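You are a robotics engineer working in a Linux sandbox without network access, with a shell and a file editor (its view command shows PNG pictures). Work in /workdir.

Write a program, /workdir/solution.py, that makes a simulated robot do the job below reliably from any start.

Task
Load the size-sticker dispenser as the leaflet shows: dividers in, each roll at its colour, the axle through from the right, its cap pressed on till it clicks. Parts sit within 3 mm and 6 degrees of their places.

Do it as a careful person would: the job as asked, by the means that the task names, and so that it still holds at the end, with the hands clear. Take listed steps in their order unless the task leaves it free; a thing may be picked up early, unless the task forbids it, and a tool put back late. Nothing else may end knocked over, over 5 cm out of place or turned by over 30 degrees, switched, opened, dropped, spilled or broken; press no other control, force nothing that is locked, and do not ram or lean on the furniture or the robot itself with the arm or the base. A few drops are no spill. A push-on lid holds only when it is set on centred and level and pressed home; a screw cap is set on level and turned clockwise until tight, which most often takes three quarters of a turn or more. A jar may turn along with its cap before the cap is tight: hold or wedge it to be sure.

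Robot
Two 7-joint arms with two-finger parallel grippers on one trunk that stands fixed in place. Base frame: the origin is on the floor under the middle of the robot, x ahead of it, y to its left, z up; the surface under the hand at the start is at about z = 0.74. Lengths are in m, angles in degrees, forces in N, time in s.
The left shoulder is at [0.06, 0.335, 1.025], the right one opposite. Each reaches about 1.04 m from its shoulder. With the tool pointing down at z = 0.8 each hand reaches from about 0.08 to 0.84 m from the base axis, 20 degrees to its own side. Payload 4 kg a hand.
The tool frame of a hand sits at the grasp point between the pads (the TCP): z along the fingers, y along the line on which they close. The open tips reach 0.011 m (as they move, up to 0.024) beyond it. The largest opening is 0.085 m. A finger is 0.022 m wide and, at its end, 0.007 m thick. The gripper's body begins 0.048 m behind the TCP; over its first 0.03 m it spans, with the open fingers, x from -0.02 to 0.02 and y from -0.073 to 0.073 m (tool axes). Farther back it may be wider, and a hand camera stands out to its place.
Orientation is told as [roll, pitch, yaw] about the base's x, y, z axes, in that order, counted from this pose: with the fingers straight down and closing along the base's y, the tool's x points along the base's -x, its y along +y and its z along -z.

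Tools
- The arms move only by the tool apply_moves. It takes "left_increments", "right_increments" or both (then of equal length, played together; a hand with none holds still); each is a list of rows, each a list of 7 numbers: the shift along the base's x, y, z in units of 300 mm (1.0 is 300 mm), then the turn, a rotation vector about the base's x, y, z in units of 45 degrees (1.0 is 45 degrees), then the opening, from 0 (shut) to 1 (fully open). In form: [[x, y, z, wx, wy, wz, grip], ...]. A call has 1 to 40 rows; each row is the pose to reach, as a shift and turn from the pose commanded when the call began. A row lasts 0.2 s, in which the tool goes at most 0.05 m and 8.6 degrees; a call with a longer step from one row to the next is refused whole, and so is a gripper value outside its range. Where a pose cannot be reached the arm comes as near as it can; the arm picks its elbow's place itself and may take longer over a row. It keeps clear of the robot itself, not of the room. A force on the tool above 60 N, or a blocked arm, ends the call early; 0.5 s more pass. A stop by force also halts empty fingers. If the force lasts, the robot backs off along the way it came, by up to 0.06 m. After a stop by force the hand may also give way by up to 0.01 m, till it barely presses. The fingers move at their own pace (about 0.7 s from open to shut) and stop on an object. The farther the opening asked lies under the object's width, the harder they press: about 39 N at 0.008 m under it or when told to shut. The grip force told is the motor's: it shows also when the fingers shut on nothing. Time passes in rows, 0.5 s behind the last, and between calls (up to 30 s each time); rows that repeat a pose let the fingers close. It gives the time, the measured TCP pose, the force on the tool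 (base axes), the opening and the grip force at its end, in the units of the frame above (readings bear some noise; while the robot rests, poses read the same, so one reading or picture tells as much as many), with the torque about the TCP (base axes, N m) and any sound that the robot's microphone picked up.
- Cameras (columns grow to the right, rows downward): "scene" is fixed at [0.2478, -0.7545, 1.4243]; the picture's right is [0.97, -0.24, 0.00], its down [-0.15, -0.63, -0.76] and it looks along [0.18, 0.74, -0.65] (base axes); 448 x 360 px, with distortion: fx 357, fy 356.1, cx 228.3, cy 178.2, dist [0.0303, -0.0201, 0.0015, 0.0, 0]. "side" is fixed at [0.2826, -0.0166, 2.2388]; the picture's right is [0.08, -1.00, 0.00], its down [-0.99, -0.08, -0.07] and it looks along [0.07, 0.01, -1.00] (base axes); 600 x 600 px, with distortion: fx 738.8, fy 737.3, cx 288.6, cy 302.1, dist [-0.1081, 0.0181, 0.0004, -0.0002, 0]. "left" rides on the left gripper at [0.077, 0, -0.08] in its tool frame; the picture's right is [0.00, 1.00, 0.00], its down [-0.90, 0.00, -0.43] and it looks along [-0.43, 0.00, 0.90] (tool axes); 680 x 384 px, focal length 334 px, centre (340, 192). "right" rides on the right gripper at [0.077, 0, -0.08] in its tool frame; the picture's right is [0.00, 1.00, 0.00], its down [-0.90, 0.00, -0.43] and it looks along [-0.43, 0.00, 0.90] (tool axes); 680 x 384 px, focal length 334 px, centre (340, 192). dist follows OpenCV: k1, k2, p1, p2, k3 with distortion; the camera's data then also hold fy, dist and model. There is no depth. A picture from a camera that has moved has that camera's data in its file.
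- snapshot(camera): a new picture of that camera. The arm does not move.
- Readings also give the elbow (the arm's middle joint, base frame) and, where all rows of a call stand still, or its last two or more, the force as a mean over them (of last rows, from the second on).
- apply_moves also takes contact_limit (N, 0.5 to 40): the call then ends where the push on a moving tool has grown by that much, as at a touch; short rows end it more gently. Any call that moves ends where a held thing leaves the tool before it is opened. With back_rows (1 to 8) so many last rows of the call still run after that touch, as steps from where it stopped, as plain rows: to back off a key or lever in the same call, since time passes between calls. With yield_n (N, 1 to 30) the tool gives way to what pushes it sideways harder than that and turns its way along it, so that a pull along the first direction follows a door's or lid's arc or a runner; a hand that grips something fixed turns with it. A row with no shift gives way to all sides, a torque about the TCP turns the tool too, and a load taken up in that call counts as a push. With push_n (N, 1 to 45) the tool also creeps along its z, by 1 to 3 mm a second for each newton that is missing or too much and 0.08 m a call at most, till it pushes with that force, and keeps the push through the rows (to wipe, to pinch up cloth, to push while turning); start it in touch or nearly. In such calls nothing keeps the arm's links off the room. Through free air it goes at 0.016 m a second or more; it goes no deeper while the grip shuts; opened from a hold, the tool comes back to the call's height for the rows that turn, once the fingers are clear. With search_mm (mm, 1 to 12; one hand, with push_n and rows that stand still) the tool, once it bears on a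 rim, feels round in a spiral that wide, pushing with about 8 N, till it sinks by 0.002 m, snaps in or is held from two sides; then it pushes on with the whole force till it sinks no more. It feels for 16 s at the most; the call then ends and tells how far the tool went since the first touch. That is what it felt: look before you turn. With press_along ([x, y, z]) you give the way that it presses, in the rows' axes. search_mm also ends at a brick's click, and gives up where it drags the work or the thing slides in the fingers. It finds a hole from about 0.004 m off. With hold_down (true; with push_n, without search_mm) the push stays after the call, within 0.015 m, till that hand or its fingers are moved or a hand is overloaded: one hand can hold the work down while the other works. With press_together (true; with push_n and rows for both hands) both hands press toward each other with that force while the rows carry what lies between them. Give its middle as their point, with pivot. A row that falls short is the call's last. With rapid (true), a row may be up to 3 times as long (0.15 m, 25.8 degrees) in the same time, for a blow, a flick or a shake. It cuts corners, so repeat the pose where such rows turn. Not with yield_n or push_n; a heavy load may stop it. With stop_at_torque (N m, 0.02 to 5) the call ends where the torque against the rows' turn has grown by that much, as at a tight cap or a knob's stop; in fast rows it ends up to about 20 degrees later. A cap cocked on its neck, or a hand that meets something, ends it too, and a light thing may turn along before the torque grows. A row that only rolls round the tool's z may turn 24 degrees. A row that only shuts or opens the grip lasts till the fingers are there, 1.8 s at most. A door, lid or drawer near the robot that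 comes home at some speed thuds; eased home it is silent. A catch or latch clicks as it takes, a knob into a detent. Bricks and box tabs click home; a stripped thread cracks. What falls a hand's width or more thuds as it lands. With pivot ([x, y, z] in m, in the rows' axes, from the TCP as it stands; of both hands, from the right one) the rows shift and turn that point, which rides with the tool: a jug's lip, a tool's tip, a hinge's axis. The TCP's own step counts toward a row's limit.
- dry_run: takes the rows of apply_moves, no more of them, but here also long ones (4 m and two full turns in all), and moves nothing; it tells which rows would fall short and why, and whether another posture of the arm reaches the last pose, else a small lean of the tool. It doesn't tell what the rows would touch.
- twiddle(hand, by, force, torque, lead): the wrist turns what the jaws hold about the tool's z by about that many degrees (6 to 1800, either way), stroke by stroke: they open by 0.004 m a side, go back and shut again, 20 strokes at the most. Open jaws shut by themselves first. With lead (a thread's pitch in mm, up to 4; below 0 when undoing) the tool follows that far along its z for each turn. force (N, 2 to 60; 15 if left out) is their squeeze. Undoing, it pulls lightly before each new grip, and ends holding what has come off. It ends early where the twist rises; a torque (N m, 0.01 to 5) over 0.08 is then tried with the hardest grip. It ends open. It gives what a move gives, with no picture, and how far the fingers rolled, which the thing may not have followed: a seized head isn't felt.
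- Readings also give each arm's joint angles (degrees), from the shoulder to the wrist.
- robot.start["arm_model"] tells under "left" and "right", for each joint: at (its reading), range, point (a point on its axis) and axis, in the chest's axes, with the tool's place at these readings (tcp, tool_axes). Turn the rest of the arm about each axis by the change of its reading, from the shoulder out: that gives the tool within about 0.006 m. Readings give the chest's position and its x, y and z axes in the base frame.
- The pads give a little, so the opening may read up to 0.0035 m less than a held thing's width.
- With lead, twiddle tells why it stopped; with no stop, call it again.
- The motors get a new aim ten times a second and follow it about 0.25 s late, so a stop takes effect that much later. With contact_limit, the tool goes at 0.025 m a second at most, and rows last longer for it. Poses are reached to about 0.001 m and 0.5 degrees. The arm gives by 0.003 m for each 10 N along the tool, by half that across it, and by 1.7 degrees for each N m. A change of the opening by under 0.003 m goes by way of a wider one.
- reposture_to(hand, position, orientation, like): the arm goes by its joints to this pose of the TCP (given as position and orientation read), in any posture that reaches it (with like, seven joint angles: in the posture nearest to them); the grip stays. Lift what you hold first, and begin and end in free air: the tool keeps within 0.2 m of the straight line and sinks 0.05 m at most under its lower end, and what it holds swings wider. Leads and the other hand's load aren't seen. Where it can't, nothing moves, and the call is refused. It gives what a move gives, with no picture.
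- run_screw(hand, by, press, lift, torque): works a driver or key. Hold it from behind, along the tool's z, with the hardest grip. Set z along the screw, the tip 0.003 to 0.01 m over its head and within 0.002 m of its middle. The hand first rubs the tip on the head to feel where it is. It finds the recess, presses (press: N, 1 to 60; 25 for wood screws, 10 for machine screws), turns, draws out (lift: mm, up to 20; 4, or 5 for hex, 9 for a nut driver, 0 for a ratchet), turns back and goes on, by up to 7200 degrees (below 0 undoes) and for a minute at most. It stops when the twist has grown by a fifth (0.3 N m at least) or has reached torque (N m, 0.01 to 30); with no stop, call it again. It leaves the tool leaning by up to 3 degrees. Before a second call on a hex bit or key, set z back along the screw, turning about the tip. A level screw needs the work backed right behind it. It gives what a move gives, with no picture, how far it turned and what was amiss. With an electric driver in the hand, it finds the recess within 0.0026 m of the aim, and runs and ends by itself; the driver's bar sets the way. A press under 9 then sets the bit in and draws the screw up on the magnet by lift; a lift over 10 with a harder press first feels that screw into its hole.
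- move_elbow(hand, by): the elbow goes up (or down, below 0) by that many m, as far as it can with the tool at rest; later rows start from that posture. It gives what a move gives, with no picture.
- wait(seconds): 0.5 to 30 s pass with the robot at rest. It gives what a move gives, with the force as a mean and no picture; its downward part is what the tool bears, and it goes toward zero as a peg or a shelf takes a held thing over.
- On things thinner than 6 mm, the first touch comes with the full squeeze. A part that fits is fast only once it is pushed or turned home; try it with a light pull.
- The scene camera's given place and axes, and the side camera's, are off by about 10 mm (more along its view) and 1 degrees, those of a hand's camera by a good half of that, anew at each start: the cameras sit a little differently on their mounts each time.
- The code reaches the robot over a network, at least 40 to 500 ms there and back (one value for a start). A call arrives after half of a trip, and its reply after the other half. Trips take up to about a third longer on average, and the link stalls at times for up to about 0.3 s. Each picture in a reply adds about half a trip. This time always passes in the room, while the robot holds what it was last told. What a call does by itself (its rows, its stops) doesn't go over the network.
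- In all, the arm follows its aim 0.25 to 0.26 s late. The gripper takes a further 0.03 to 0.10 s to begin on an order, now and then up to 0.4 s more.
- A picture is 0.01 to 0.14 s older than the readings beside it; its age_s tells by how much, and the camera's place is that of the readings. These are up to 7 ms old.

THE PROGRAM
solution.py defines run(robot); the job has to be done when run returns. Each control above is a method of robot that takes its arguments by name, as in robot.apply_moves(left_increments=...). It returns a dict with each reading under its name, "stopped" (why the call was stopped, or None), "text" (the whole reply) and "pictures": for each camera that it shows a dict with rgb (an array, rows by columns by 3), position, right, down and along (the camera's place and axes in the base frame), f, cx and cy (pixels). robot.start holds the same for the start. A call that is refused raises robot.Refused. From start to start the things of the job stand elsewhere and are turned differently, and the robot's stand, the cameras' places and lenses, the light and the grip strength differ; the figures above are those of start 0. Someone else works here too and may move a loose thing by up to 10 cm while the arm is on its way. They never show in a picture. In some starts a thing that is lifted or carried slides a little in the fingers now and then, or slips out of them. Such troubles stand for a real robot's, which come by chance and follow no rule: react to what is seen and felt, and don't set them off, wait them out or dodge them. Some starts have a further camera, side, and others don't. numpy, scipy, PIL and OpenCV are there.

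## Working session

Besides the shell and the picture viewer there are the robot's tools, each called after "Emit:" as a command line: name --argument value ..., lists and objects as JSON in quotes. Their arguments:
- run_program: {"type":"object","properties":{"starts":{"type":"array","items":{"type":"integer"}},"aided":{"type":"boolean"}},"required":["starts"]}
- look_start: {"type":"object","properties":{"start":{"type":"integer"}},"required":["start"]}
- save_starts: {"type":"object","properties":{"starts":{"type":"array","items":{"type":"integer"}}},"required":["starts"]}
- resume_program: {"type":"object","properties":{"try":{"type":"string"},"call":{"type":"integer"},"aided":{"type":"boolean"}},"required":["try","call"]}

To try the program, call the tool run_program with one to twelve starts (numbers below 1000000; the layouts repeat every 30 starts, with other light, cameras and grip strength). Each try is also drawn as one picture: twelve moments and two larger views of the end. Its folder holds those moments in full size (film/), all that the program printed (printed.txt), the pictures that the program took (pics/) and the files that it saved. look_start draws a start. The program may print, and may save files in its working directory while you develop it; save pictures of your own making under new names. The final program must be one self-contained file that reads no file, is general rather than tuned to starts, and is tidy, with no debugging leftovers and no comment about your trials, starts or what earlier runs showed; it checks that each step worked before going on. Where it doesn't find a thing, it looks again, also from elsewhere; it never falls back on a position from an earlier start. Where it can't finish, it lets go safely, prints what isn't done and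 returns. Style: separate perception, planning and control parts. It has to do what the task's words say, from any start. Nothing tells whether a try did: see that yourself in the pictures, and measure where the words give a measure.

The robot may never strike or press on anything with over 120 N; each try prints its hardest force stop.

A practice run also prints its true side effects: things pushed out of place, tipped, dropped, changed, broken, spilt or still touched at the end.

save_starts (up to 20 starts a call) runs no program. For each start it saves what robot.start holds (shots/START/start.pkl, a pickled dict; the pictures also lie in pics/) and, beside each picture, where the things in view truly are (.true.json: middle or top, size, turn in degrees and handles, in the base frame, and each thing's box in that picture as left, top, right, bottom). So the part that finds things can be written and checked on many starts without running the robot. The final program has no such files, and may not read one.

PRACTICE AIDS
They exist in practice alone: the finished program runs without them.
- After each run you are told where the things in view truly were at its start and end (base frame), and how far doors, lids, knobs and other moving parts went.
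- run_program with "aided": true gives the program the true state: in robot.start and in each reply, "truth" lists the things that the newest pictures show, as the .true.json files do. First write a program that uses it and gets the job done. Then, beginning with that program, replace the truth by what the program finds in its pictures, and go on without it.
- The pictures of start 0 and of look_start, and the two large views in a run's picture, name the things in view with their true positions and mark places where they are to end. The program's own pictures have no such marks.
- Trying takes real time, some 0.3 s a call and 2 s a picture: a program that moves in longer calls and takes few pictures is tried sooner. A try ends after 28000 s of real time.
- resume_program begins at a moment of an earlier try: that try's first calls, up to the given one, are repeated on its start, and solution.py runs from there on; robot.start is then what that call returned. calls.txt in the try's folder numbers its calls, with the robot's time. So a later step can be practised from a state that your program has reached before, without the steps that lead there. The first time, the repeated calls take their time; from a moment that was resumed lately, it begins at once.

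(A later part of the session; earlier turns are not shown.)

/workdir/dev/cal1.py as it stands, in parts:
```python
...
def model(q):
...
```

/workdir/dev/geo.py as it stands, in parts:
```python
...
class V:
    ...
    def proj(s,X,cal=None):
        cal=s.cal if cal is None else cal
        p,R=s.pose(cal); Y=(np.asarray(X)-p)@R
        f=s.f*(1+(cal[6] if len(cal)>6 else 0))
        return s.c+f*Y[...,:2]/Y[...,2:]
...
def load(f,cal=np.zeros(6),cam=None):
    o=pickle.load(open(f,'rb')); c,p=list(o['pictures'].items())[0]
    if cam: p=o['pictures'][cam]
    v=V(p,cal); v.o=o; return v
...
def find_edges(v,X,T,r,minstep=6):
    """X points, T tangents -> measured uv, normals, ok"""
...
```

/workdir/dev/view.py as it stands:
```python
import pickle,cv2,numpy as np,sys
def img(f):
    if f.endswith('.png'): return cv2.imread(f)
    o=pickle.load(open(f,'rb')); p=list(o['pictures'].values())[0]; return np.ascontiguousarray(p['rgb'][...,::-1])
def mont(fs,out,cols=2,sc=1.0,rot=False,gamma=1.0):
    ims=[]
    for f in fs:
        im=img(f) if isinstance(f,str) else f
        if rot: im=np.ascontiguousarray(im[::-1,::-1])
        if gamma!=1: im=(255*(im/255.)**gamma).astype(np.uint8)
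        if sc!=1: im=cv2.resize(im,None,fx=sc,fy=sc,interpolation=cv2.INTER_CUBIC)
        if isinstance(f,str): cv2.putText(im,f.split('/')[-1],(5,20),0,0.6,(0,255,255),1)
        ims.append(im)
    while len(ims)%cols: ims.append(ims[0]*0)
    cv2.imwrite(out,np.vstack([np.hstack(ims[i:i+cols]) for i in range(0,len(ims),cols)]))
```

View /workdir/tmp/a.png

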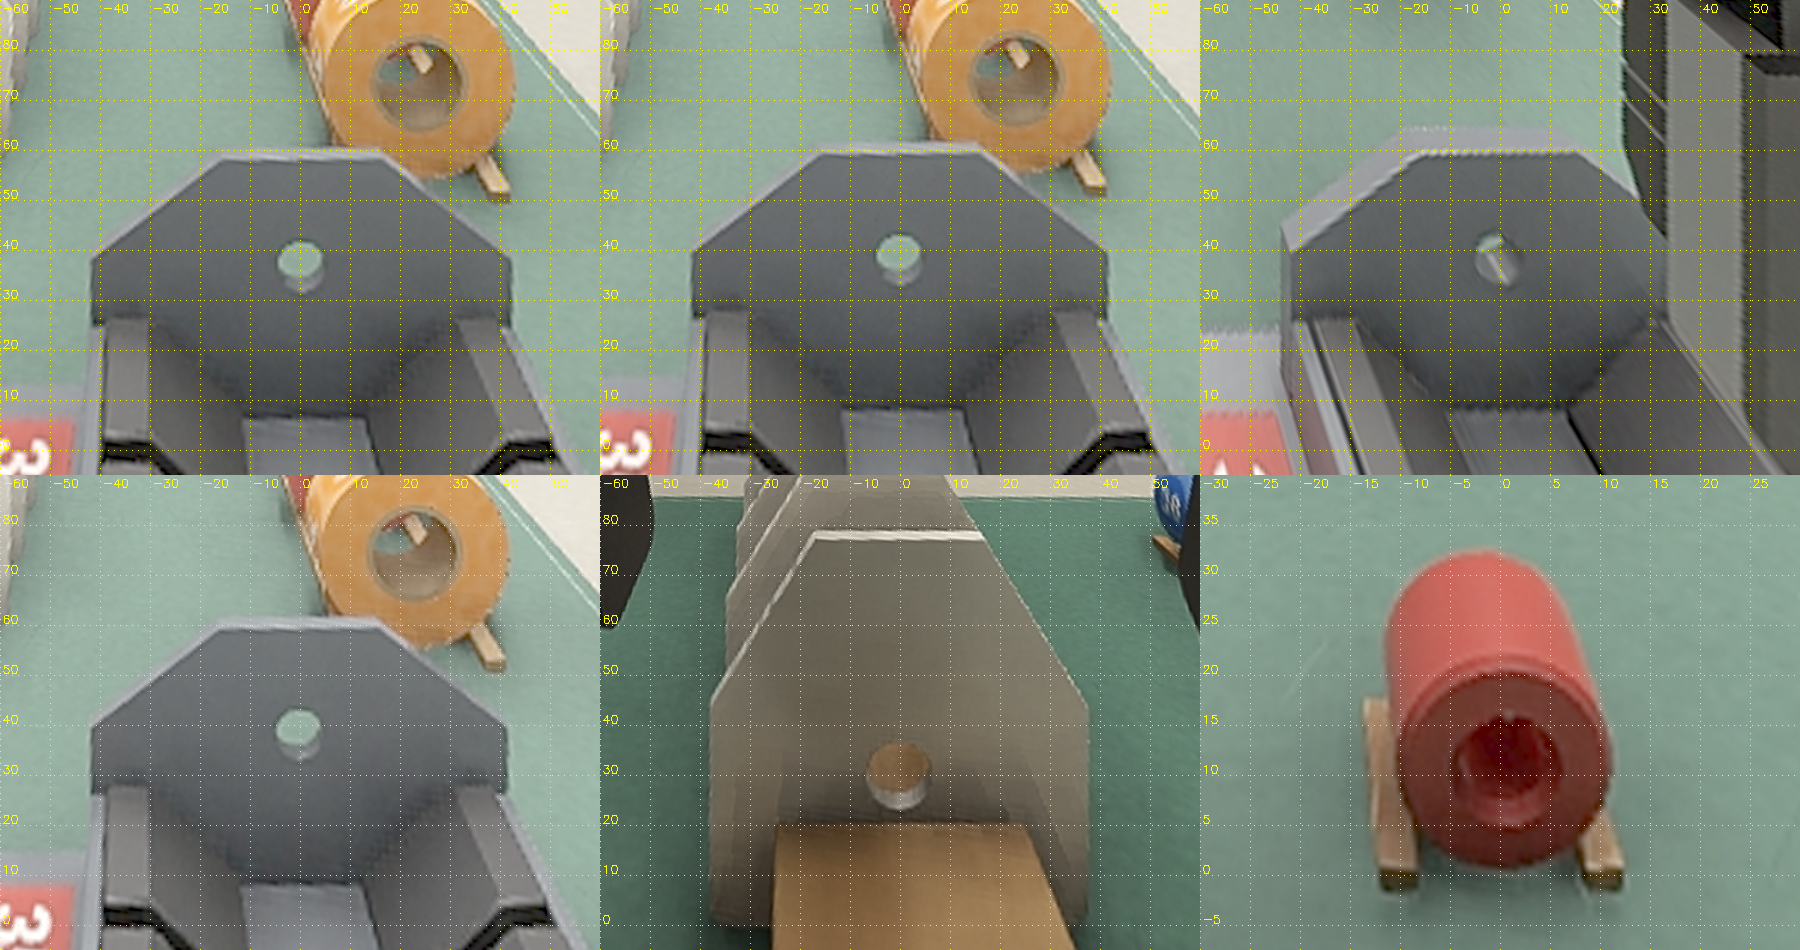

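View /workdir/tmp/b.png

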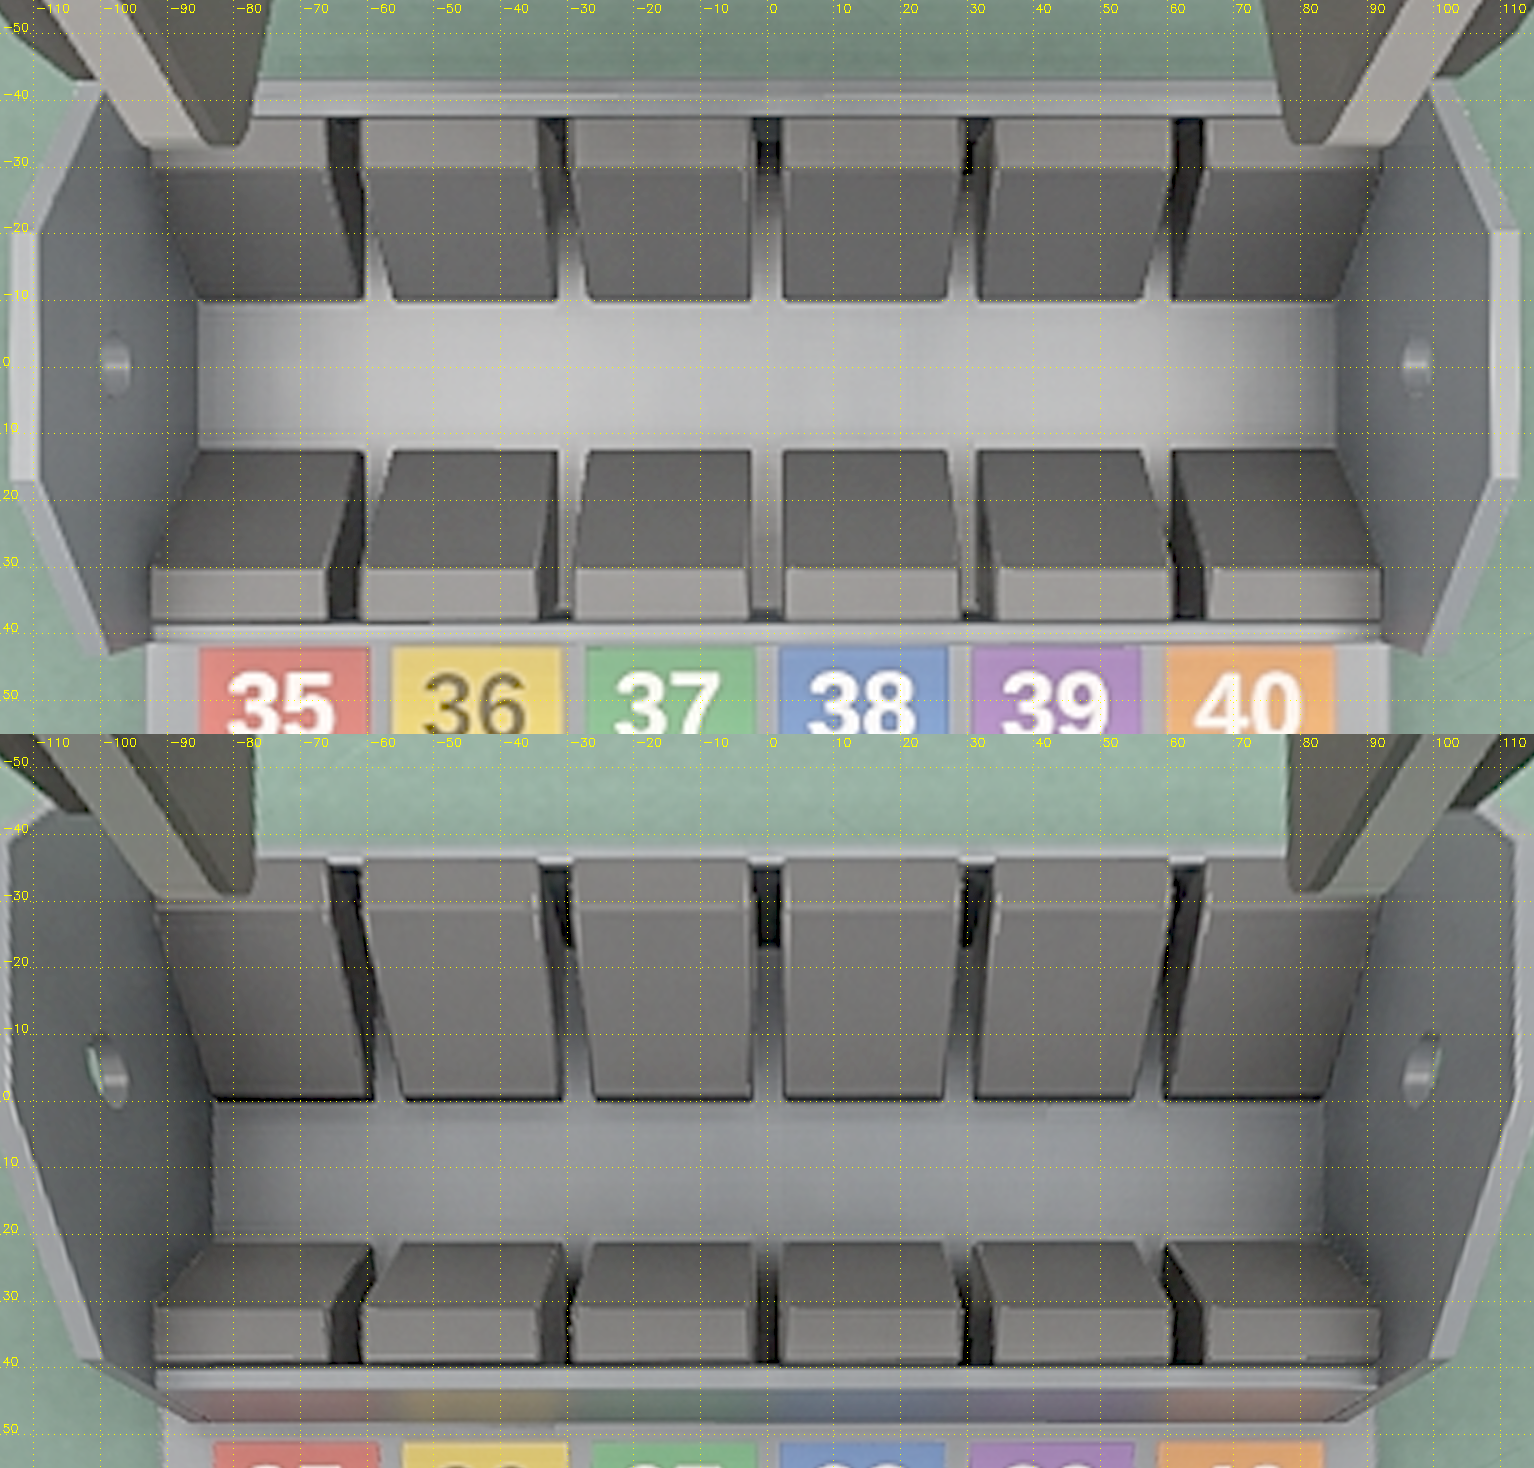

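```bash
cd /workdir; cat > dev/base.py <<'EOF'
import numpy as np, pickle, cv2, time
from scipy.spatial.transform import Rotation as Rot
np.set_printoptions(precision=4,suppress=True,linewidth=200)
R0=np.diag([-1.,1.,-1.])
def rpy(r=0,p=0,y=0):
    return Rot.from_euler('xyz',[r,p,y],degrees=True).as_matrix()@R0
def rv(v): return Rot.from_rotvec(np.radians(v)).as_matrix()
def rvec(R): return np.degrees(Rot.from_matrix(R).as_rotvec())
class Arm:
    def __init__(s,robot,side):
        s.r=robot; s.side=side; s.last=robot.start; s.sync(robot.start); s.g=min(1,robot.start[side+'_grip_width']/0.085); s.k=0
    def meas(s,o=None):
        o=o or s.last
        return np.array(o[s.side+'_position']),rpy(*o[s.side+'_orientation'])
    def sync(s,o):
        s.p,s.R=s.meas(o)
    def rows(s,way,v=0.045,w=8.0):
        rows=[];p,R,g=s.p,s.R,s.g
        for wp in way:
            p1=np.array(wp[0],float) if wp[0] is not None else p
            R1=wp[1] if len(wp)>1 and wp[1] is not None else R
            g1=wp[2] if len(wp)>2 and wp[2] is not None else g
            d=Rot.from_matrix(R1@R.T).as_rotvec()
            if np.linalg.norm(d)>0.3:
                sg=1 if s.side=='right' else -1
                j=s.last[s.side+'_joint angles'][6]
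                if abs(j+sg*np.degrees(d[2]))>175: d=d*(1-2*np.pi/np.linalg.norm(d))
            n=max(1,int(np.ceil(max(np.linalg.norm(p1-p)/v,np.degrees(np.linalg.norm(d))/w))))
            for i in range(1,n+1):
                rows.append((p+(p1-p)*i/n,Rot.from_rotvec(d*i/n).as_matrix()@R,g1))
            p,R,g=p1,R1,g1
        return rows
    def enc(s,rows):
        return [list(map(float,[*((p-s.p)/0.3),*(np.degrees(Rot.from_matrix(R@s.R.T).as_rotvec())/45),g])) for p,R,g in rows]
    def go(s,way,v=0.045,w=8.0,hold=0,**kw):
        rows=s.rows(way,v,w); rows+= [rows[-1]]*hold
        while rows:
            n=40
            for i,r in enumerate(rows[:40]):
                if np.linalg.norm(rvec(r[1]@s.R.T))>165: n=i;break
            ch,rows=rows[:n],rows[n:]
            o=s.r.apply_moves(**{s.side+'_increments':s.enc(ch)},**kw)
            s.last=o; s.p,s.R,s.g=ch[-1]
            ex={k:v for k,v in o.items() if not k.startswith(('left','right','chest','truth','pictures','text','time','stopped'))}
            if ex: print('   EXTRA',ex)
            if o['stopped']:
                print('   STOP',o['stopped'],s.err()); s.sync(o); break
            e=s.err()
            if np.linalg.norm(e[0])>5 or np.linalg.norm(e[1])>1.5: print('   SHORT',e); s.sync(o)
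        return o
    def err(s):
        p,R=s.meas()
        return np.round((p-s.p)*1000,1),np.round(np.degrees(Rot.from_matrix(R@s.R.T).as_rotvec()),2)
    def st(s,tag=''):
        o=s.last;k=s.side+'_'
        print(tag,s.side,o['time_s'],o[k+'position'],o[k+'orientation'],'F',o[k+'ft_force'],'T',o[k+'torque'],'w',o[k+'grip_width'],o[k+'gripper_force'],'J',np.round(o[k+'joint angles']).astype(int))
    def wait(s,t=0.5):
        s.last=s.r.wait(seconds=t); return s.last
    def shot(s,name):
        o=dict(s.last); o2=s.r.snapshot(camera=s.side); o['pictures']=o2['pictures']; o['truth']=o2.get('truth'); save(name,o); return o
CAM_T=np.array([0.077,0,-0.08])
def look_pose(target,R,dist):
    along=R@np.array([-0.43,0,0.903])
    return np.array(target)-dist*along-R@CAM_T
def save(name,o):
    pickle.dump(o,open(name+'.pkl','wb'))
def truth(o,name):
    return [t for t in o['truth'] if name in t['name']]
def tshow(o,name):
    print('   T',[(t['name'][:6],t['centre'],t['yaw'],t['tilt']) for t in truth(o,name)])
EOF
cat dev/base.py > solution.py; cat >> solution.py <<'EOF'
def run(robot):
    B=np.array([0.44,-0.16,0.749])
    R=Arm(robot,'right'); L=Arm(robot,'left')
    L.go([([0.35,0.45,1.08],rpy(0,0,180))]); L.st()
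    R.go([([0.38,0.04,0.95],rpy(0,0,180),0.3)]); R.st(); print(R.err())
    for i in range(3): R.wait(); print(R.err())
    for d in ([0.0003,0,0],[0,0.0003,0],[0,-0.0003,0],[-0.0003,0,0],[0,0.001,0],[0,-0.001,0]):
        R.go([(R.p+d,)]); print(d,R.err(),R.meas()[0])
    R.shot('a0')
    top=0.827
    R.go([([0.38,0.04,top+0.004],)],v=0.03,hold=1); print(R.err()); R.shot('a1')
    R.go([(None,None,0)],hold=2); R.st('closed'); print(R.err()); R.shot('a2')
    R.go([([0.38,0.04,top+0.004+0.095],)],v=0.03,hold=1); R.st('lift'); R.shot('a3'); tshow(R.last,'divider')
    R.go([([0.49,-0.096,top+0.004+0.095],),([0.49,-0.096,top+0.004+0.034],)],v=0.04,hold=2); R.st('above'); print(R.err()); R.shot('a4'); tshow(R.last,'divider')
    o=R.go([([0.49,-0.096,top+0.004+0.005],)],v=0.004,contact_limit=4); R.st('down'); print(o['text']); R.shot('a5'); tshow(R.last,'divider')
    R.go([(R.p+[0,0,0.001],)]); R.st('up1')
    R.go([(None,None,0.2)],hold=1); R.st('open');  tshow(R.last,'divider')
    R.go([(R.p+[0,0,0.08],)],hold=1); R.shot('a6'); tshow(R.last,'divider')
    # touch the board with shut fingers
    R.go([([0.33,-0.2,0.9],None,0),([0.33,-0.2,0.785],)],hold=1); R.st()
    R.go([([0.33,-0.2,0.765],)],v=0.002,contact_limit=2); R.st('touch'); R.shot('a7')
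    R.go([([0.33,-0.2,0.80],None,0.66)],hold=3); R.st()
    R.go([([0.33,-0.2,0.755],)],v=0.002,contact_limit=2); R.st('touch'); R.shot('a8')
    R.go([([0.33,-0.2,0.9],)])
EOF
```

```text
(no output)
```

Emit:
run_program --starts '[5]' --aided true

```text
start 5: the program ran to its end; ended at 50 s after 35 calls; force stops 0; side effects: none; picture: runs/004_start5/film.png
truly, at the start (base frame, m): red sticker roll middle [0.54, 0.11, 0.777], turned 0.0 degrees; yellow sticker roll middle [0.54, -0.5, 0.777], turned 0.0 degrees; green sticker roll middle [0.54, -0.36, 0.777], turned 0.0 degrees; blue sticker roll middle [0.54, 0.18, 0.777], turned 0.0 degrees; purple sticker roll middle [0.54, -0.43, 0.777], turned 0.0 degrees; orange sticker roll middle [0.54, 0.04, 0.777], turned 0.0 degrees; divider middle [0.38, 0.2, 0.788], turned -90.0 degrees; divider middle [0.38, 0.16, 0.788], turned -90.0 degrees; divider middle [0.38, 0.12, 0.788], turned -90.0 degrees; divider middle [0.38, 0.08, 0.788], turned -90.0 degrees; divider middle [0.38, 0.04, 0.788], turned -90.0 degrees; axle middle [0.379, -0.415, 0.767], turned -180.0 degrees; end cap middle [0.341, -0.1, 0.76], turned 0.0 degrees; sticker dispenser middle [0.481, -0.16, 0.779], turned -90.0 degrees; sticker kit board middle [0.44, -0.16, 0.755], turned -90.0 degrees; dispenser leaflet middle [0.76, -0.086, 0.873], turned -86.0 degrees
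truly, at the end (base frame, m): red sticker roll middle [0.54, 0.11, 0.777], turned 0.0 degrees; yellow sticker roll middle [0.54, -0.5, 0.777], turned 0.0 degrees; green sticker roll middle [0.54, -0.36, 0.777], turned 0.0 degrees; blue sticker roll middle [0.54, 0.18, 0.777], turned 0.0 degrees; purple sticker roll middle [0.54, -0.43, 0.777], turned 0.0 degrees; orange sticker roll middle [0.54, 0.04, 0.777], turned 0.0 degrees; divider middle [0.38, 0.2, 0.788], turned -90.0 degrees; divider middle [0.38, 0.16, 0.788], turned -90.0 degrees; divider middle [0.38, 0.12, 0.788], turned -90.0 degrees; divider middle [0.38, 0.08, 0.788], turned -90.0 degrees; divider middle [0.489, -0.096, 0.796], turned -90.0 degrees; axle middle [0.379, -0.415, 0.767], turned -180.0 degrees; end cap middle [0.341, -0.1, 0.76], turned 0.0 degrees; sticker kit board middle [0.44, -0.16, 0.755], turned -90.0 degrees; sticker dispenser middle [0.481, -0.16, 0.779], turned -90.0 degrees; red heater lead middle [0.59, 0.42, 0.743]
0.02, 0.01]
right_grip_width: 0.0039
right_gripper_force: 24.8
right_joint angles: [37.6, 37.9, 14.5, 94.8, -11.8, 48.8, -18.0]
right_elbow: [0.2708, -0.1774, 1.3554]
right joints allow a turn about the tool's z of: [200.0, -250.0]
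chest position: [0.0001, -0.0, 1.0248]
chest axes: [[1.0, 0.0, 0.0], [0.0, 1.0, 0.0], [0.0, 0.0, 1.0]]
stopped in row 8 (right hand): the force on the tool changed by as much as was asked; the commanded pose now lies on the row's line, as far along as the tool got
   T [('divide', [0.38, 0.2, 0.788], -90.0, 0), ('divide', [0.38, 0.16, 0.788], -90.0, 0), ('divide', [0.38, 0.12, 0.788], -90.0, 0), ('divide', [0.38, 0.08, 0.788], -90.0, 0), ('divide', [0.489, -0.096, 0.796], -90.0, 0)]
up1 right 34.6 [0.4903, -0.0963, 0.8386] [-0.1, 0.3, -179.9] F [2.5, 1.3, -0.1] T [0.05, -0.11, -0.04] w 0.0039 24.5 J [ 38  38  15  95 -12  48 -18]
open right 36.0 [0.4895, -0.0966, 0.8393] [-0.1, 0.3, -179.8] F [-0.5, -0.8, -0.2] T [0.0, -0.02, 0.01] w 0.0168 0.0 J [ 38  38  15  95 -12  48 -18]
   T [('divide', [0.38, 0.2, 0.788], -90.0, 0), ('divide', [0.38, 0.16, 0.788], -90.0, 0), ('divide', [0.38, 0.12, 0.788], -90.0, 0), ('divide', [0.38, 0.08, 0.788], -90.0, 0), ('divide', [0.489, -0.096, 0.796], -90.0, 0)]
   T [('divide', [0.38, 0.2, 0.788], -90.0, 0), ('divide', [0.38, 0.16, 0.788], -90.0, 0), ('divide', [0.38, 0.12, 0.788], -90.0, 0), ('divide', [0.38, 0.08, 0.788], -90.0, 0), ('divide', [0.489, -0.096, 0.796], -90.0, 0)]
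 right 40.2 [0.3303, -0.2014, 0.7848] [0.1, 0.0, -179.9] F [0.7, 0.8, 0.9] T [-0.01, -0.01, 0.03] w 0.0001 22.9 J [ 32  29   9 134 -14  18 -11]
   STOP stopped in row 8 (right hand): the force on the tool changed by as much as was asked; the commanded pose now lies on the row's line, as far along as the tool got (array([-1.1,  0.1,  8. ]), array([ 0. , -0.1, -0.1]))
touch right 42.6 [0.3289, -0.1999, 0.773] [0.0, 0.1, -179.9] F [-0.1, -0.7, 2.2] T [-0.02, -0.01, 0.0] w 0.0001 18.1 J [ 32  31   8 134 -14  16 -11]
 right 44.5 [0.3286, -0.2001, 0.8004] [-0.1, 0.2, -179.9] F [0.1, -0.2, 0.4] T [-0.02, -0.02, -0.01] w 0.0565 0.1 J [ 34  26  10 133 -13  21 -12]
   STOP stopped in row 18 (right hand): the force on the tool changed by as much as was asked; the commanded pose now lies on the row's line, as far along as the tool got (array([ 0. ,  0.3, 13.7]), array([ 0.1, -0.1,  0. ]))
touch right 48.8 [0.33, -0.1997, 0.7687] [-0.1, 0.2, -179.9] F [0.1, 0.3, 1.2] T [-0.03, 0.0, -0.03] w 0.0565 0.0 J [ 31  32   7 134 -15  15 -10]
```

```bash
cd /workdir; head -n 32 runs/004_start5/printed.txt | cut -c1-260; python3 -c "
import sys; sys.path.insert(0,'dev')
from view import *
d='runs/004_start5/'
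mont([d+'a%d.pkl'%i for i in range(8)],'tmp/a.png',2,1.2,False,0.8)
"
```

```text
 left 6.0 [0.3508, 0.4483, 1.0796] [0.3, 0.1, -179.7] F [-1.0, -0.8, 0.7] T [0.0, 0.01, 0.06] w 0.0854 0.2 J [-18   0   5 100   0  80  22]
 right 12.1 [0.3794, 0.0405, 0.9494] [0.1, 0.0, -180.0] F [-1.1, 0.3, 0.1] T [0.01, 0.0, 0.0] w 0.0254 0.0 J [ 59  29  16  86  -8  65 -42]
(array([-0.6,  0.5, -0.6]), array([-0.1, -0. , -0. ]))
(array([-0.6,  0.6, -0.5]), array([0. , 0. , 0.2]))
(array([-0.6,  0.5, -0.6]), array([0. , 0. , 0.2]))
(array([-0.6,  0.6, -0.5]), array([0. , 0. , 0.2]))
[0.0003, 0, 0] (array([ 0.2, -0.3, -0.6]), array([0. , 0. , 0.2])) [0.3805 0.0397 0.9494]
[0, 0.0003, 0] (array([ 0. , -0.5, -0.8]), array([0. , 0. , 0.2])) [0.3803 0.0398 0.9492]
[0, -0.0003, 0] (array([0. , 0. , 0.3]), array([0. , 0. , 0.2])) [0.3803 0.04   0.9503]
[-0.0003, 0, 0] (array([0.2, 0.1, 0.3]), array([0. , 0. , 0.2])) [0.3802 0.0401 0.9503]
[0, 0.001, 0] (array([ 0.5, -0.2,  0.3]), array([0. , 0. , 0.2])) [0.3805 0.0408 0.9503]
[0, -0.001, 0] (array([ 0.1, -0.2, -0.6]), array([0. , 0. , 0.2])) [0.3801 0.0398 0.9494]
(array([ 1.2,  0.1, -1. ]), array([-0.1,  0.1,  0.2]))
closed right 25.5 [0.3812, 0.0402, 0.8303] [0.0, 0.0, -179.8] F [0.1, -0.1, 0.4] T [0.02, 0.0, -0.01] w 0.0039 24.5 J [ 57  38  13  95 -11  48 -39]
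(array([ 1.2,  0.2, -0.7]), array([0. , 0. , 0.2]))
lift right 27.5 [0.3816, 0.0387, 0.9262] [0.0, 0.0, -179.8] F [0.6, -1.3, 0.1] T [0.0, -0.02, -0.01] w 0.0039 25.1 J [ 59  31  16  89  -9  62 -41]
   T [('divide', [0.38, 0.2, 0.788], -90.0, 0), ('divide', [0.38, 0.16, 0.788], -90.0, 0), ('divide', [0.38, 0.12, 0.788], -90.0, 0), ('divide', [0.38, 0.08, 0.788], -90.0, 0), ('divide', [0.38, 0.039, 0.884], -90.0, 0)]
above right 30.4 [0.4882, -0.097, 0.8649] [0.0, 0.0, -179.8] F [1.0, 0.7, 0.1] T [0.01, 0.02, -0.02] w 0.0039 24.6 J [ 38  35  15  94 -11  52 -19]
(array([-1.8, -1. , -0.1]), array([0. , 0. , 0.2]))
   T [('divide', [0.38, 0.2, 0.788], -90.0, 0), ('divide', [0.38, 0.16, 0.788], -90.0, 0), ('divide', [0.38, 0.12, 0.788], -90.0, 0), ('divide', [0.38, 0.08, 0.788], -90.0, 0), ('divide', [0.487, -0.097, 0.822], -90.0, 0)]
   STOP stopped in row 8 (right hand): the force on the tool changed by as much as was asked; the commanded pose now lies on the row's line, as far along as the tool got (array([ 0.7, -0.3,  2.4]), array([0. , 0. , 0.2]))
down right 33.4 [0.4907, -0.0963, 0.8384] [0.0, 0.0, -179.8] F [0.5, 0.7, 0.9] T [0.01, -0.02, 0.01] w 0.0039 24.8 J [ 38  38  14  95 -12  49 -18]
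time_s: 33.4
left_position: [0.3511, 0.4484, 1.0798]
left_orientation: [0.2, 0.1, -179.9]
left_ft_force: [0.7, 1.1, -0.1]
left_torque: [-0.01, -0.01, 0.04]
left_grip_width: 0.0854
left_gripper_force: 0.1
left_joint angles: [-18.0, 0.5, 4.6, 99.8, -0.3, 79.7, 22.6]
left_elbow: [0.059, 0.3366, 1.4434]
right_position: [0.4907, -0.0963, 0.8384]
```

View /workdir/tmp/a.png

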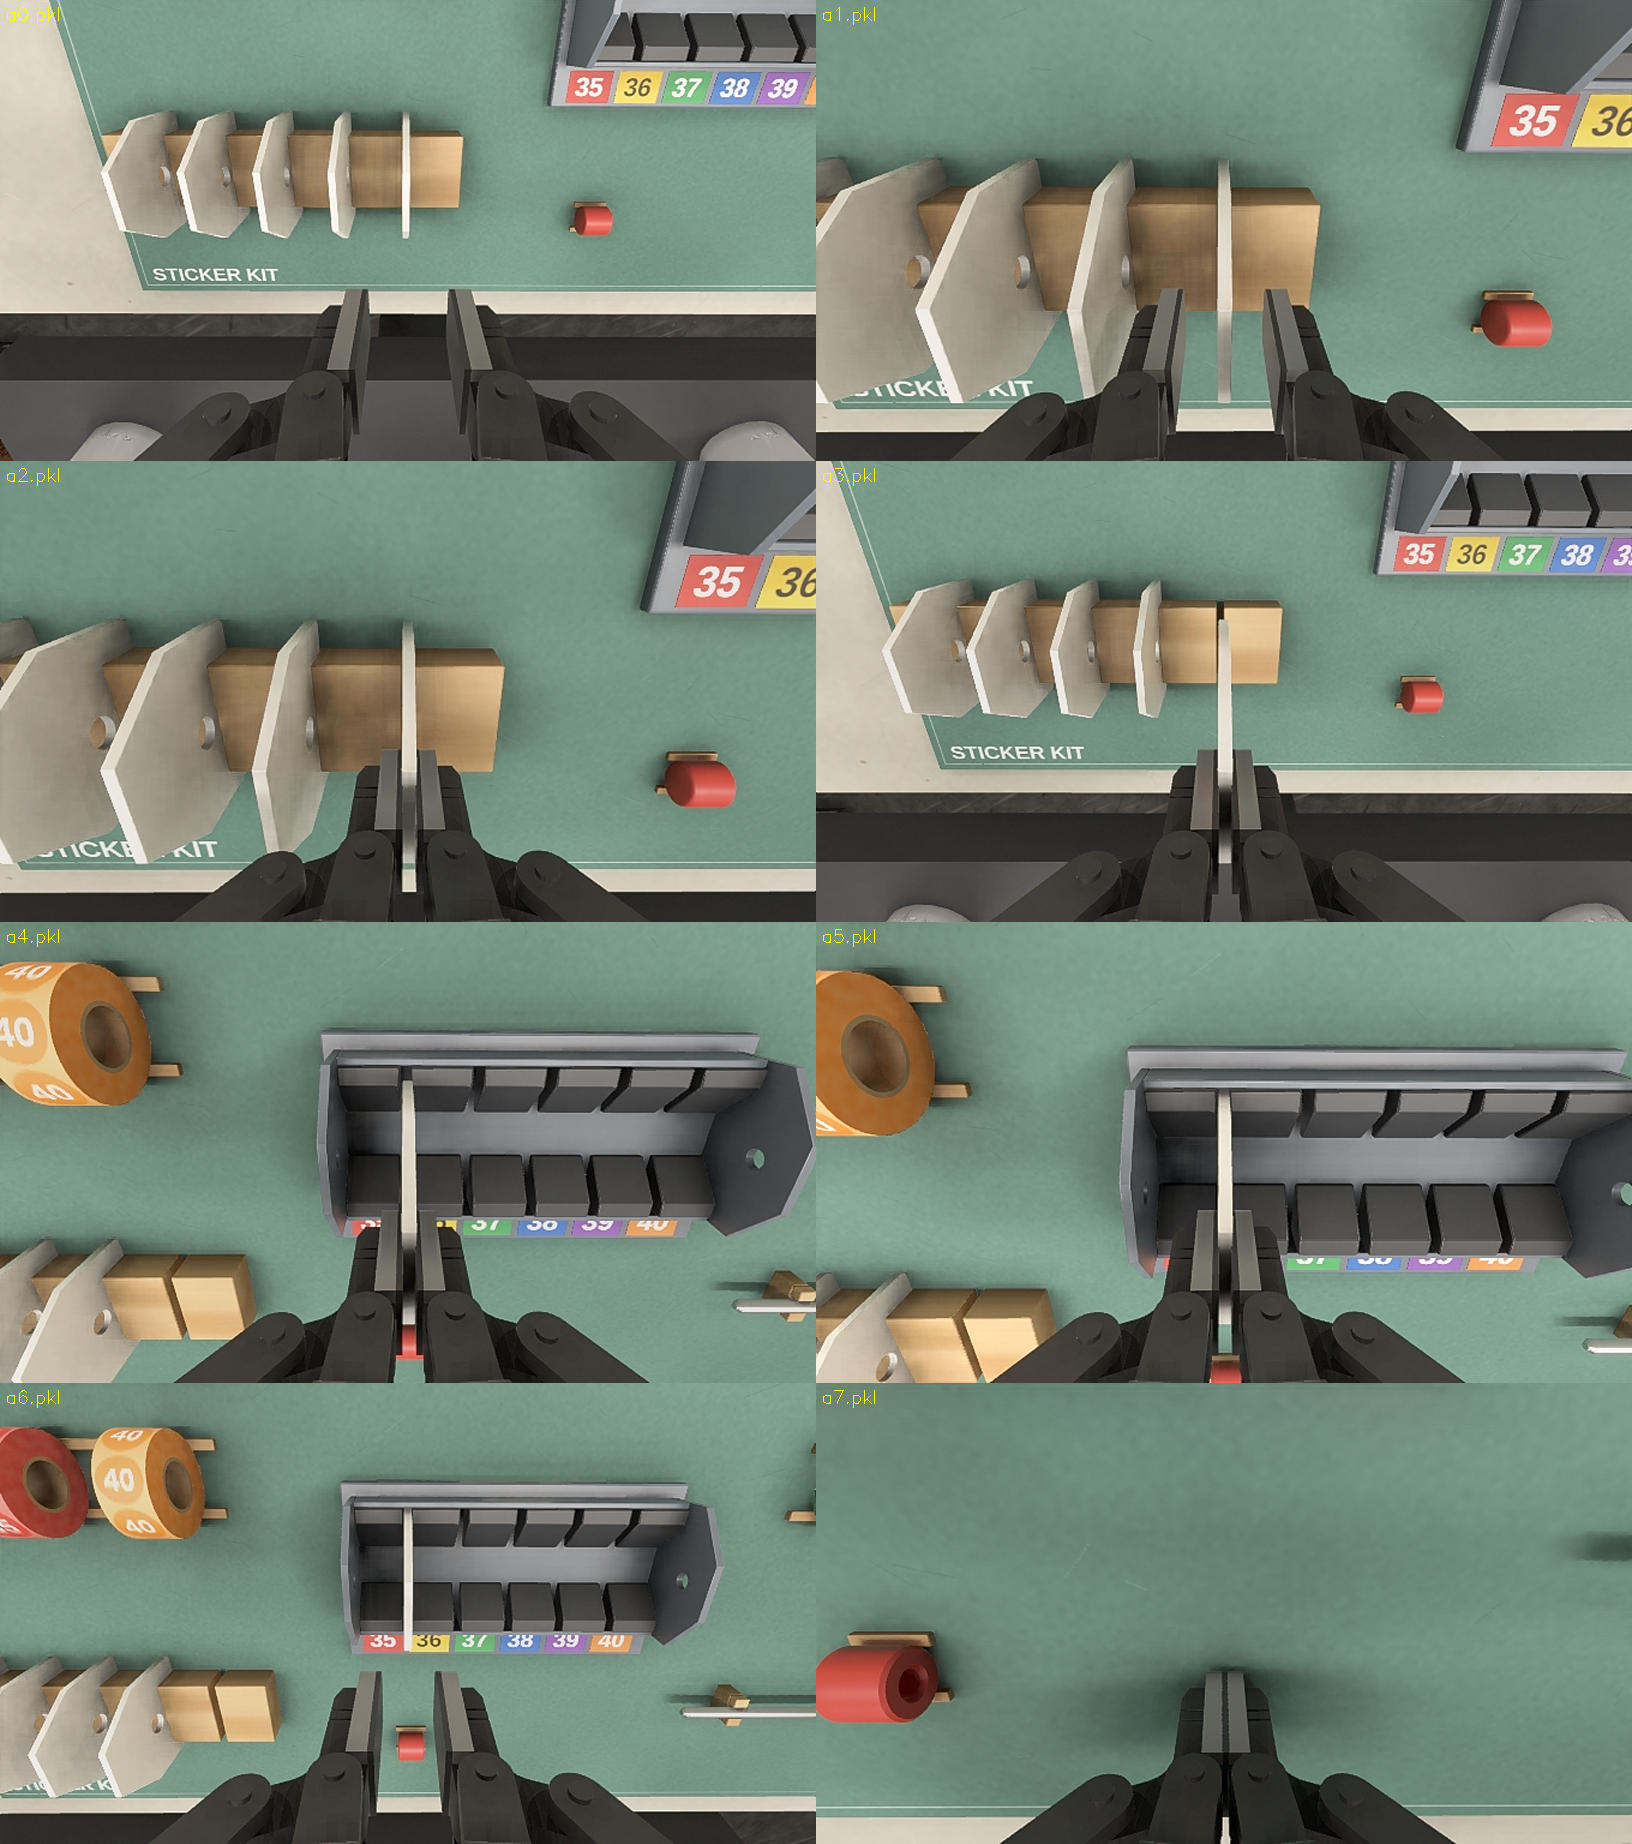

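```bash
cd /workdir; python3 -c "
import sys; sys.path.insert(0,'dev')
from geo import *
for i in range(9):
    v=load('runs/004_start5/a%d.pkl'%i); o=v.o
    P=np.array(o['right_position']);R=rpy(*o['right_orientation'])
    Rc=np.array([[0,1,0],[-0.9032,0,-0.4293],[-0.4293,0,0.9032]]).T
    Rt=v.R0@Rc.T; pt=v.p0-Rt@[0.077,0,-0.0792]
    print(i,pt*1000,(P-pt)*1000,rvec(Rt@rpy(0,0,180).T),rvec(R@Rt.T))
"
cat dev/base.py > solution.py; cat >> solution.py <<'EOF'
def run(robot):
    R=Arm(robot,'right'); L=Arm(robot,'left')
    Rc=np.array([[0,1,0],[-0.9032,0,-0.4293],[-0.4293,0,0.9032]]).T
    def cam(tag):
        p=robot.snapshot(camera='right')['pictures']['right']
        M=np.array([p['right'],p['down'],p['along']]).T
        Rt=M@Rc.T; pt=p['position']-Rt@[0.077,0,-0.0792]
        print(tag,'read',*R.err(),'cam',np.round((pt-R.p)*1000,2),np.round(rvec(Rt@R.R.T),2),R.last['time_s'])
    L.go([([0.35,0.45,1.08],rpy(0,0,180))])
    R.go([([0.38,0.04,0.95],rpy(0,0,180),0.3)]); cam('start')
    R.wait(2); cam('wait')
    for d in ([0.0003,0,0],[0,0.0003,0],[0,-0.0003,0],[-0.0003,0,0],[0,0.001,0],[0,-0.001,0]):
        R.go([(R.p+d,)]); cam(d)
    R.go([([0.49,-0.096,0.95],),([0.49,-0.096,0.89],)],v=0.04,hold=2); cam('fast')
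    for i in range(4):
        R.go([(R.p+[0,0,-0.004],)],v=0.004); cam('step')
    R.go([([0.38,0.04,0.95],)])
    R.go([([0.49,-0.096,0.95],),([0.49,-0.096,0.89],)],v=0.04,hold=6); cam('fast hold6')
    R.go([([0.38,0.04,0.95],)])
    R.go([([0.49,-0.096,0.95],),([0.49,-0.096,0.89],)],v=0.04,hold=0); cam('fast hold0')
    R.wait(1); cam('wait')
    R.go([(R.p+[0,0,-0.012],)],v=0.004,contact_limit=4); cam('guarded')
    R.go([(R.p+[0,0,-0.004],)],v=0.004,contact_limit=4); cam('guarded')
EOF
```

```text
0 [380.1607  39.8476 949.5284] [-0.0607 -0.0476 -0.1284] [-0.0154  0.1717  0.1717] [ 0.0157 -0.1717  0.0283]
1 [381.0079  39.9905 830.1803] [ 0.1921  0.1095 -0.1803] [-0.0465  0.2101  0.1822] [-0.0535 -0.1104  0.018 ]
2 [381.0326  40.0459 830.456 ] [ 0.1674  0.1541 -0.156 ] [-0.0113  0.1921  0.1771] [ 0.0117 -0.1921  0.0229]
3 [381.1326  38.635  926.056 ] [0.4674 0.065  0.144 ] [-0.0247  0.1921  0.1715] [ 0.025  -0.1921  0.0285]
4 [487.9432 -96.8741 865.1457] [ 0.2568 -0.1259 -0.2457] [-0.0181  0.1845  0.185 ] [ 0.0185 -0.1845  0.015 ]
5 [490.6854 -96.2171 838.6042] [ 0.0146 -0.0829 -0.2042] [-0.0111  0.1537  0.15  ] [ 0.0113 -0.1537  0.05  ]
6 [489.509  -95.6547 919.0834] [0.091  0.1547 0.1166] [-0.0293  0.064   0.085 ] [ 0.0295 -0.164   0.0151]
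7 [ 328.5808 -200.1104  773.111 ] [ 0.3192  0.2104 -0.111 ] [-0.0486  0.0845  0.1065] [ 0.0489 -0.1844 -0.0065]
8 [ 329.6826 -199.9597  769.0145] [ 0.3174  0.2597 -0.3145] [ 0.077  -0.0616  0.1237] [ 0.0234 -0.1383 -0.0237]
```

Emit:
run_program --starts '[5]'

```text
start 5: the program ran to its end; ended at 47 s after 41 calls; force stops 0; side effects: none; picture: runs/005_start5/film.png
truly, at the start (base frame, m): red sticker roll middle [0.54, 0.11, 0.777], turned 0.0 degrees; yellow sticker roll middle [0.54, -0.5, 0.777], turned 0.0 degrees; green sticker roll middle [0.54, -0.36, 0.777], turned 0.0 degrees; blue sticker roll middle [0.54, 0.18, 0.777], turned 0.0 degrees; purple sticker roll middle [0.54, -0.43, 0.777], turned 0.0 degrees; orange sticker roll middle [0.54, 0.04, 0.777], turned 0.0 degrees; divider middle [0.38, 0.2, 0.788], turned -90.0 degrees; divider middle [0.38, 0.16, 0.788], turned -90.0 degrees; divider middle [0.38, 0.12, 0.788], turned -90.0 degrees; divider middle [0.38, 0.08, 0.788], turned -90.0 degrees; divider middle [0.38, 0.04, 0.788], turned -90.0 degrees; axle middle [0.379, -0.415, 0.767], turned -180.0 degrees; end cap middle [0.341, -0.1, 0.76], turned 0.0 degrees; sticker dispenser middle [0.481, -0.16, 0.779], turned -90.0 degrees; sticker kit board middle [0.44, -0.16, 0.755], turned -90.0 degrees; dispenser leaflet middle [0.76, -0.086, 0.873], turned -86.0 degrees
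truly, at the end (base frame, m): red sticker roll middle [0.54, 0.11, 0.777], turned 0.0 degrees; yellow sticker roll middle [0.54, -0.5, 0.777], turned 0.0 degrees; green sticker roll middle [0.54, -0.36, 0.777], turned 0.0 degrees; blue sticker roll middle [0.54, 0.18, 0.777], turned 0.0 degrees; purple sticker roll middle [0.54, -0.43, 0.777], turned 0.0 degrees; orange sticker roll middle [0.54, 0.04, 0.777], turned 0.0 degrees; divider middle [0.38, 0.2, 0.788], turned -90.0 degrees; divider middle [0.38, 0.16, 0.788], turned -90.0 degrees; divider middle [0.38, 0.12, 0.788], turned -90.0 degrees; divider middle [0.38, 0.08, 0.788], turned -90.0 degrees; divider middle [0.38, 0.04, 0.788], turned -90.0 degrees; axle middle [0.379, -0.415, 0.767], turned -180.0 degrees; end cap middle [0.341, -0.1, 0.76], turned 0.0 degrees; sticker dispenser middle [0.481, -0.16, 0.779], turned -90.0 degrees; sticker kit board middle [0.44, -0.16, 0.755], turned -90.0 degrees; dispenser leaflet middle [0.76, -0.086, 0.873], turned -86.0 degrees
start read [-0.3  0.7 -0.8] [-0.1  0.  -0. ] cam [-0.47  0.43 -1.04] [-0.05  0.19  0.08] 12.1
wait read [-0.4  0.7 -0.8] [0.  0.  0.2] cam [-0.45  0.48 -0.86] [-0.02  0.18  0.14] 15.2
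[0.0003, 0, 0] read [-0.7  0.7 -0.8] [0.  0.  0.2] cam [-0.75  0.48 -0.86] [-0.02  0.18  0.14] 16.4
[0, 0.0003, 0] read [-0.6  0.   0. ] [0.  0.  0.2] cam [-0.76  0.09  0.34] [-0.03  0.18  0.13] 17.7
[0, -0.0003, 0] read [ 0.3 -0.2  0.1] [0.  0.  0.2] cam [ 0.43 -0.22  0.16] [-0.03  0.19  0.13] 18.9
[-0.0003, 0, 0] read [ 0.5 -0.1  0.1] [0.  0.  0.2] cam [ 0.64 -0.22  0.25] [-0.03  0.19  0.13] 20.2
[0, 0.001, 0] read [0.  0.3 0.2] [0.  0.  0.2] cam [-0.08  0.33  0.26] [-0.05  0.2   0.14] 21.4
[0, -0.001, 0] read [ 0.7 -0.2  0. ] [0.  0.  0.2] cam [ 0.44 -0.31  0.45] [-0.03  0.19  0.13] 22.7
fast read [ 0.3 -1.6 -0.8] [0.  0.  0.2] cam [-0.25 -1.63 -0.37] [-0.02  0.18  0.14] 25.6
step read [ 0.8 -0.6 -0.2] [-0.1  0.1  0.2] cam [ 0.61 -0.48  0.17] [-0.05  0.2   0.15] 27.3
step read [ 0.8 -1.3 -0.2] [0.  0.  0.2] cam [ 0.42 -1.22 -0.34] [-0.03  0.2   0.13] 28.8
step read [ 0.6 -1.1  0.7] [-0.1  0.1  0.2] cam [ 0.96 -0.44  1.13] [-0.02  0.17  0.15] 30.3
step read [-0.6 -0.7  0.8] [-0.   0.1  0.2] cam [-0.77 -0.95  1.07] [-0.03  0.2   0.15] 31.7
fast hold6 read [-1.6 -0.5 -0.6] [0.  0.  0.2] cam [-1.86 -0.34 -0.36] [-0.03  0.18  0.15] 37.1
fast hold0 read [ 1.1 -0.1 -0.7] [-0.1  0.1  0.2] cam [ 0.79 -0.18 -0.1 ] [-0.06  0.22  0.15] 41.4
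wait read [ 1.   0.3 -0.3] [0.  0.  0.2] cam [0.73 0.05 0.16] [-0.04  0.19  0.14] 43.4
guarded read [-0.3 -0.4 -0.1] [-0.1  0.1  0.2] cam [-0.17 -0.47  0.38] [-0.05  0.2   0.14] 45.2
guarded read [ 0.1 -0.2 -0.2] [-0.   0.1  0.2] cam [-0.38 -0.34 -0.04] [-0.04  0.2   0.13] 46.7
```

```bash
cd /workdir/dev; cat >> geo.py <<'EOF'
import json,glob
def loadpng(f,cal=np.zeros(6)):
    p=json.load(open(f[:-4]+'.json')); p['rgb']=np.ascontiguousarray(cv2.imread(f)[...,::-1]); return V(p,cal)
EOF
python3 -c "
from geo import *
from cal1 import model
cal=np.load('../tmp/cal5r.npy')
for f in sorted(glob.glob('../runs/005_start5/pics/*right.png'))[1:9]:
    v=loadpng(f,cal)
    q=np.array([0.435,-0.16,0.7567,0,0.032,0.028,0.02]); d=np.zeros(3)
    X,T=model(q)
    for it in range(3):
        m,n,ok=find_edges(v,X+d,T,2.5)
        s=least_squares(lambda z:((v.proj(X+z)-m)*n).sum(1)[ok],d,loss='soft_l1',f_scale=0.3,x_scale=1e-3); d=s.x
    print(f[-14:],v.p0*1000,d*1000,ok.sum(),np.median(abs(s.fun)))
"
```

```text
/007_right.png [ 456.8   40.6 1027.9] [-0.3753  0.3773  0.1905] 122 0.27470482570818233
/009_right.png [ 456.8   40.7 1028.1] [-0.471   0.2327 -0.1387] 122 0.29619490744235855
/011_right.png [ 456.8   40.7 1028.1] [-0.4463  0.3485  0.0976] 122 0.30404812779737544
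/014_right.png [ 456.8   40.6 1029.3] [-0.5399  0.2611  0.3146] 124 0.2553481946343452
/016_right.png [ 458.    40.  1029.1] [-0.2747  0.2615  0.2603] 125 0.31239673628891973
/018_right.png [ 457.9   40.  1029.2] [-0.3649  0.2326  0.3198] 125 0.2959231675670709
/020_right.png [ 457.2   41.6 1029.2] [-0.6102  0.2987  0.2742] 123 0.22538107520040218
/023_right.png [ 457.7   39.9 1029.4] [-0.5562  0.1172  0.3298] 125 0.31968527762135407
```

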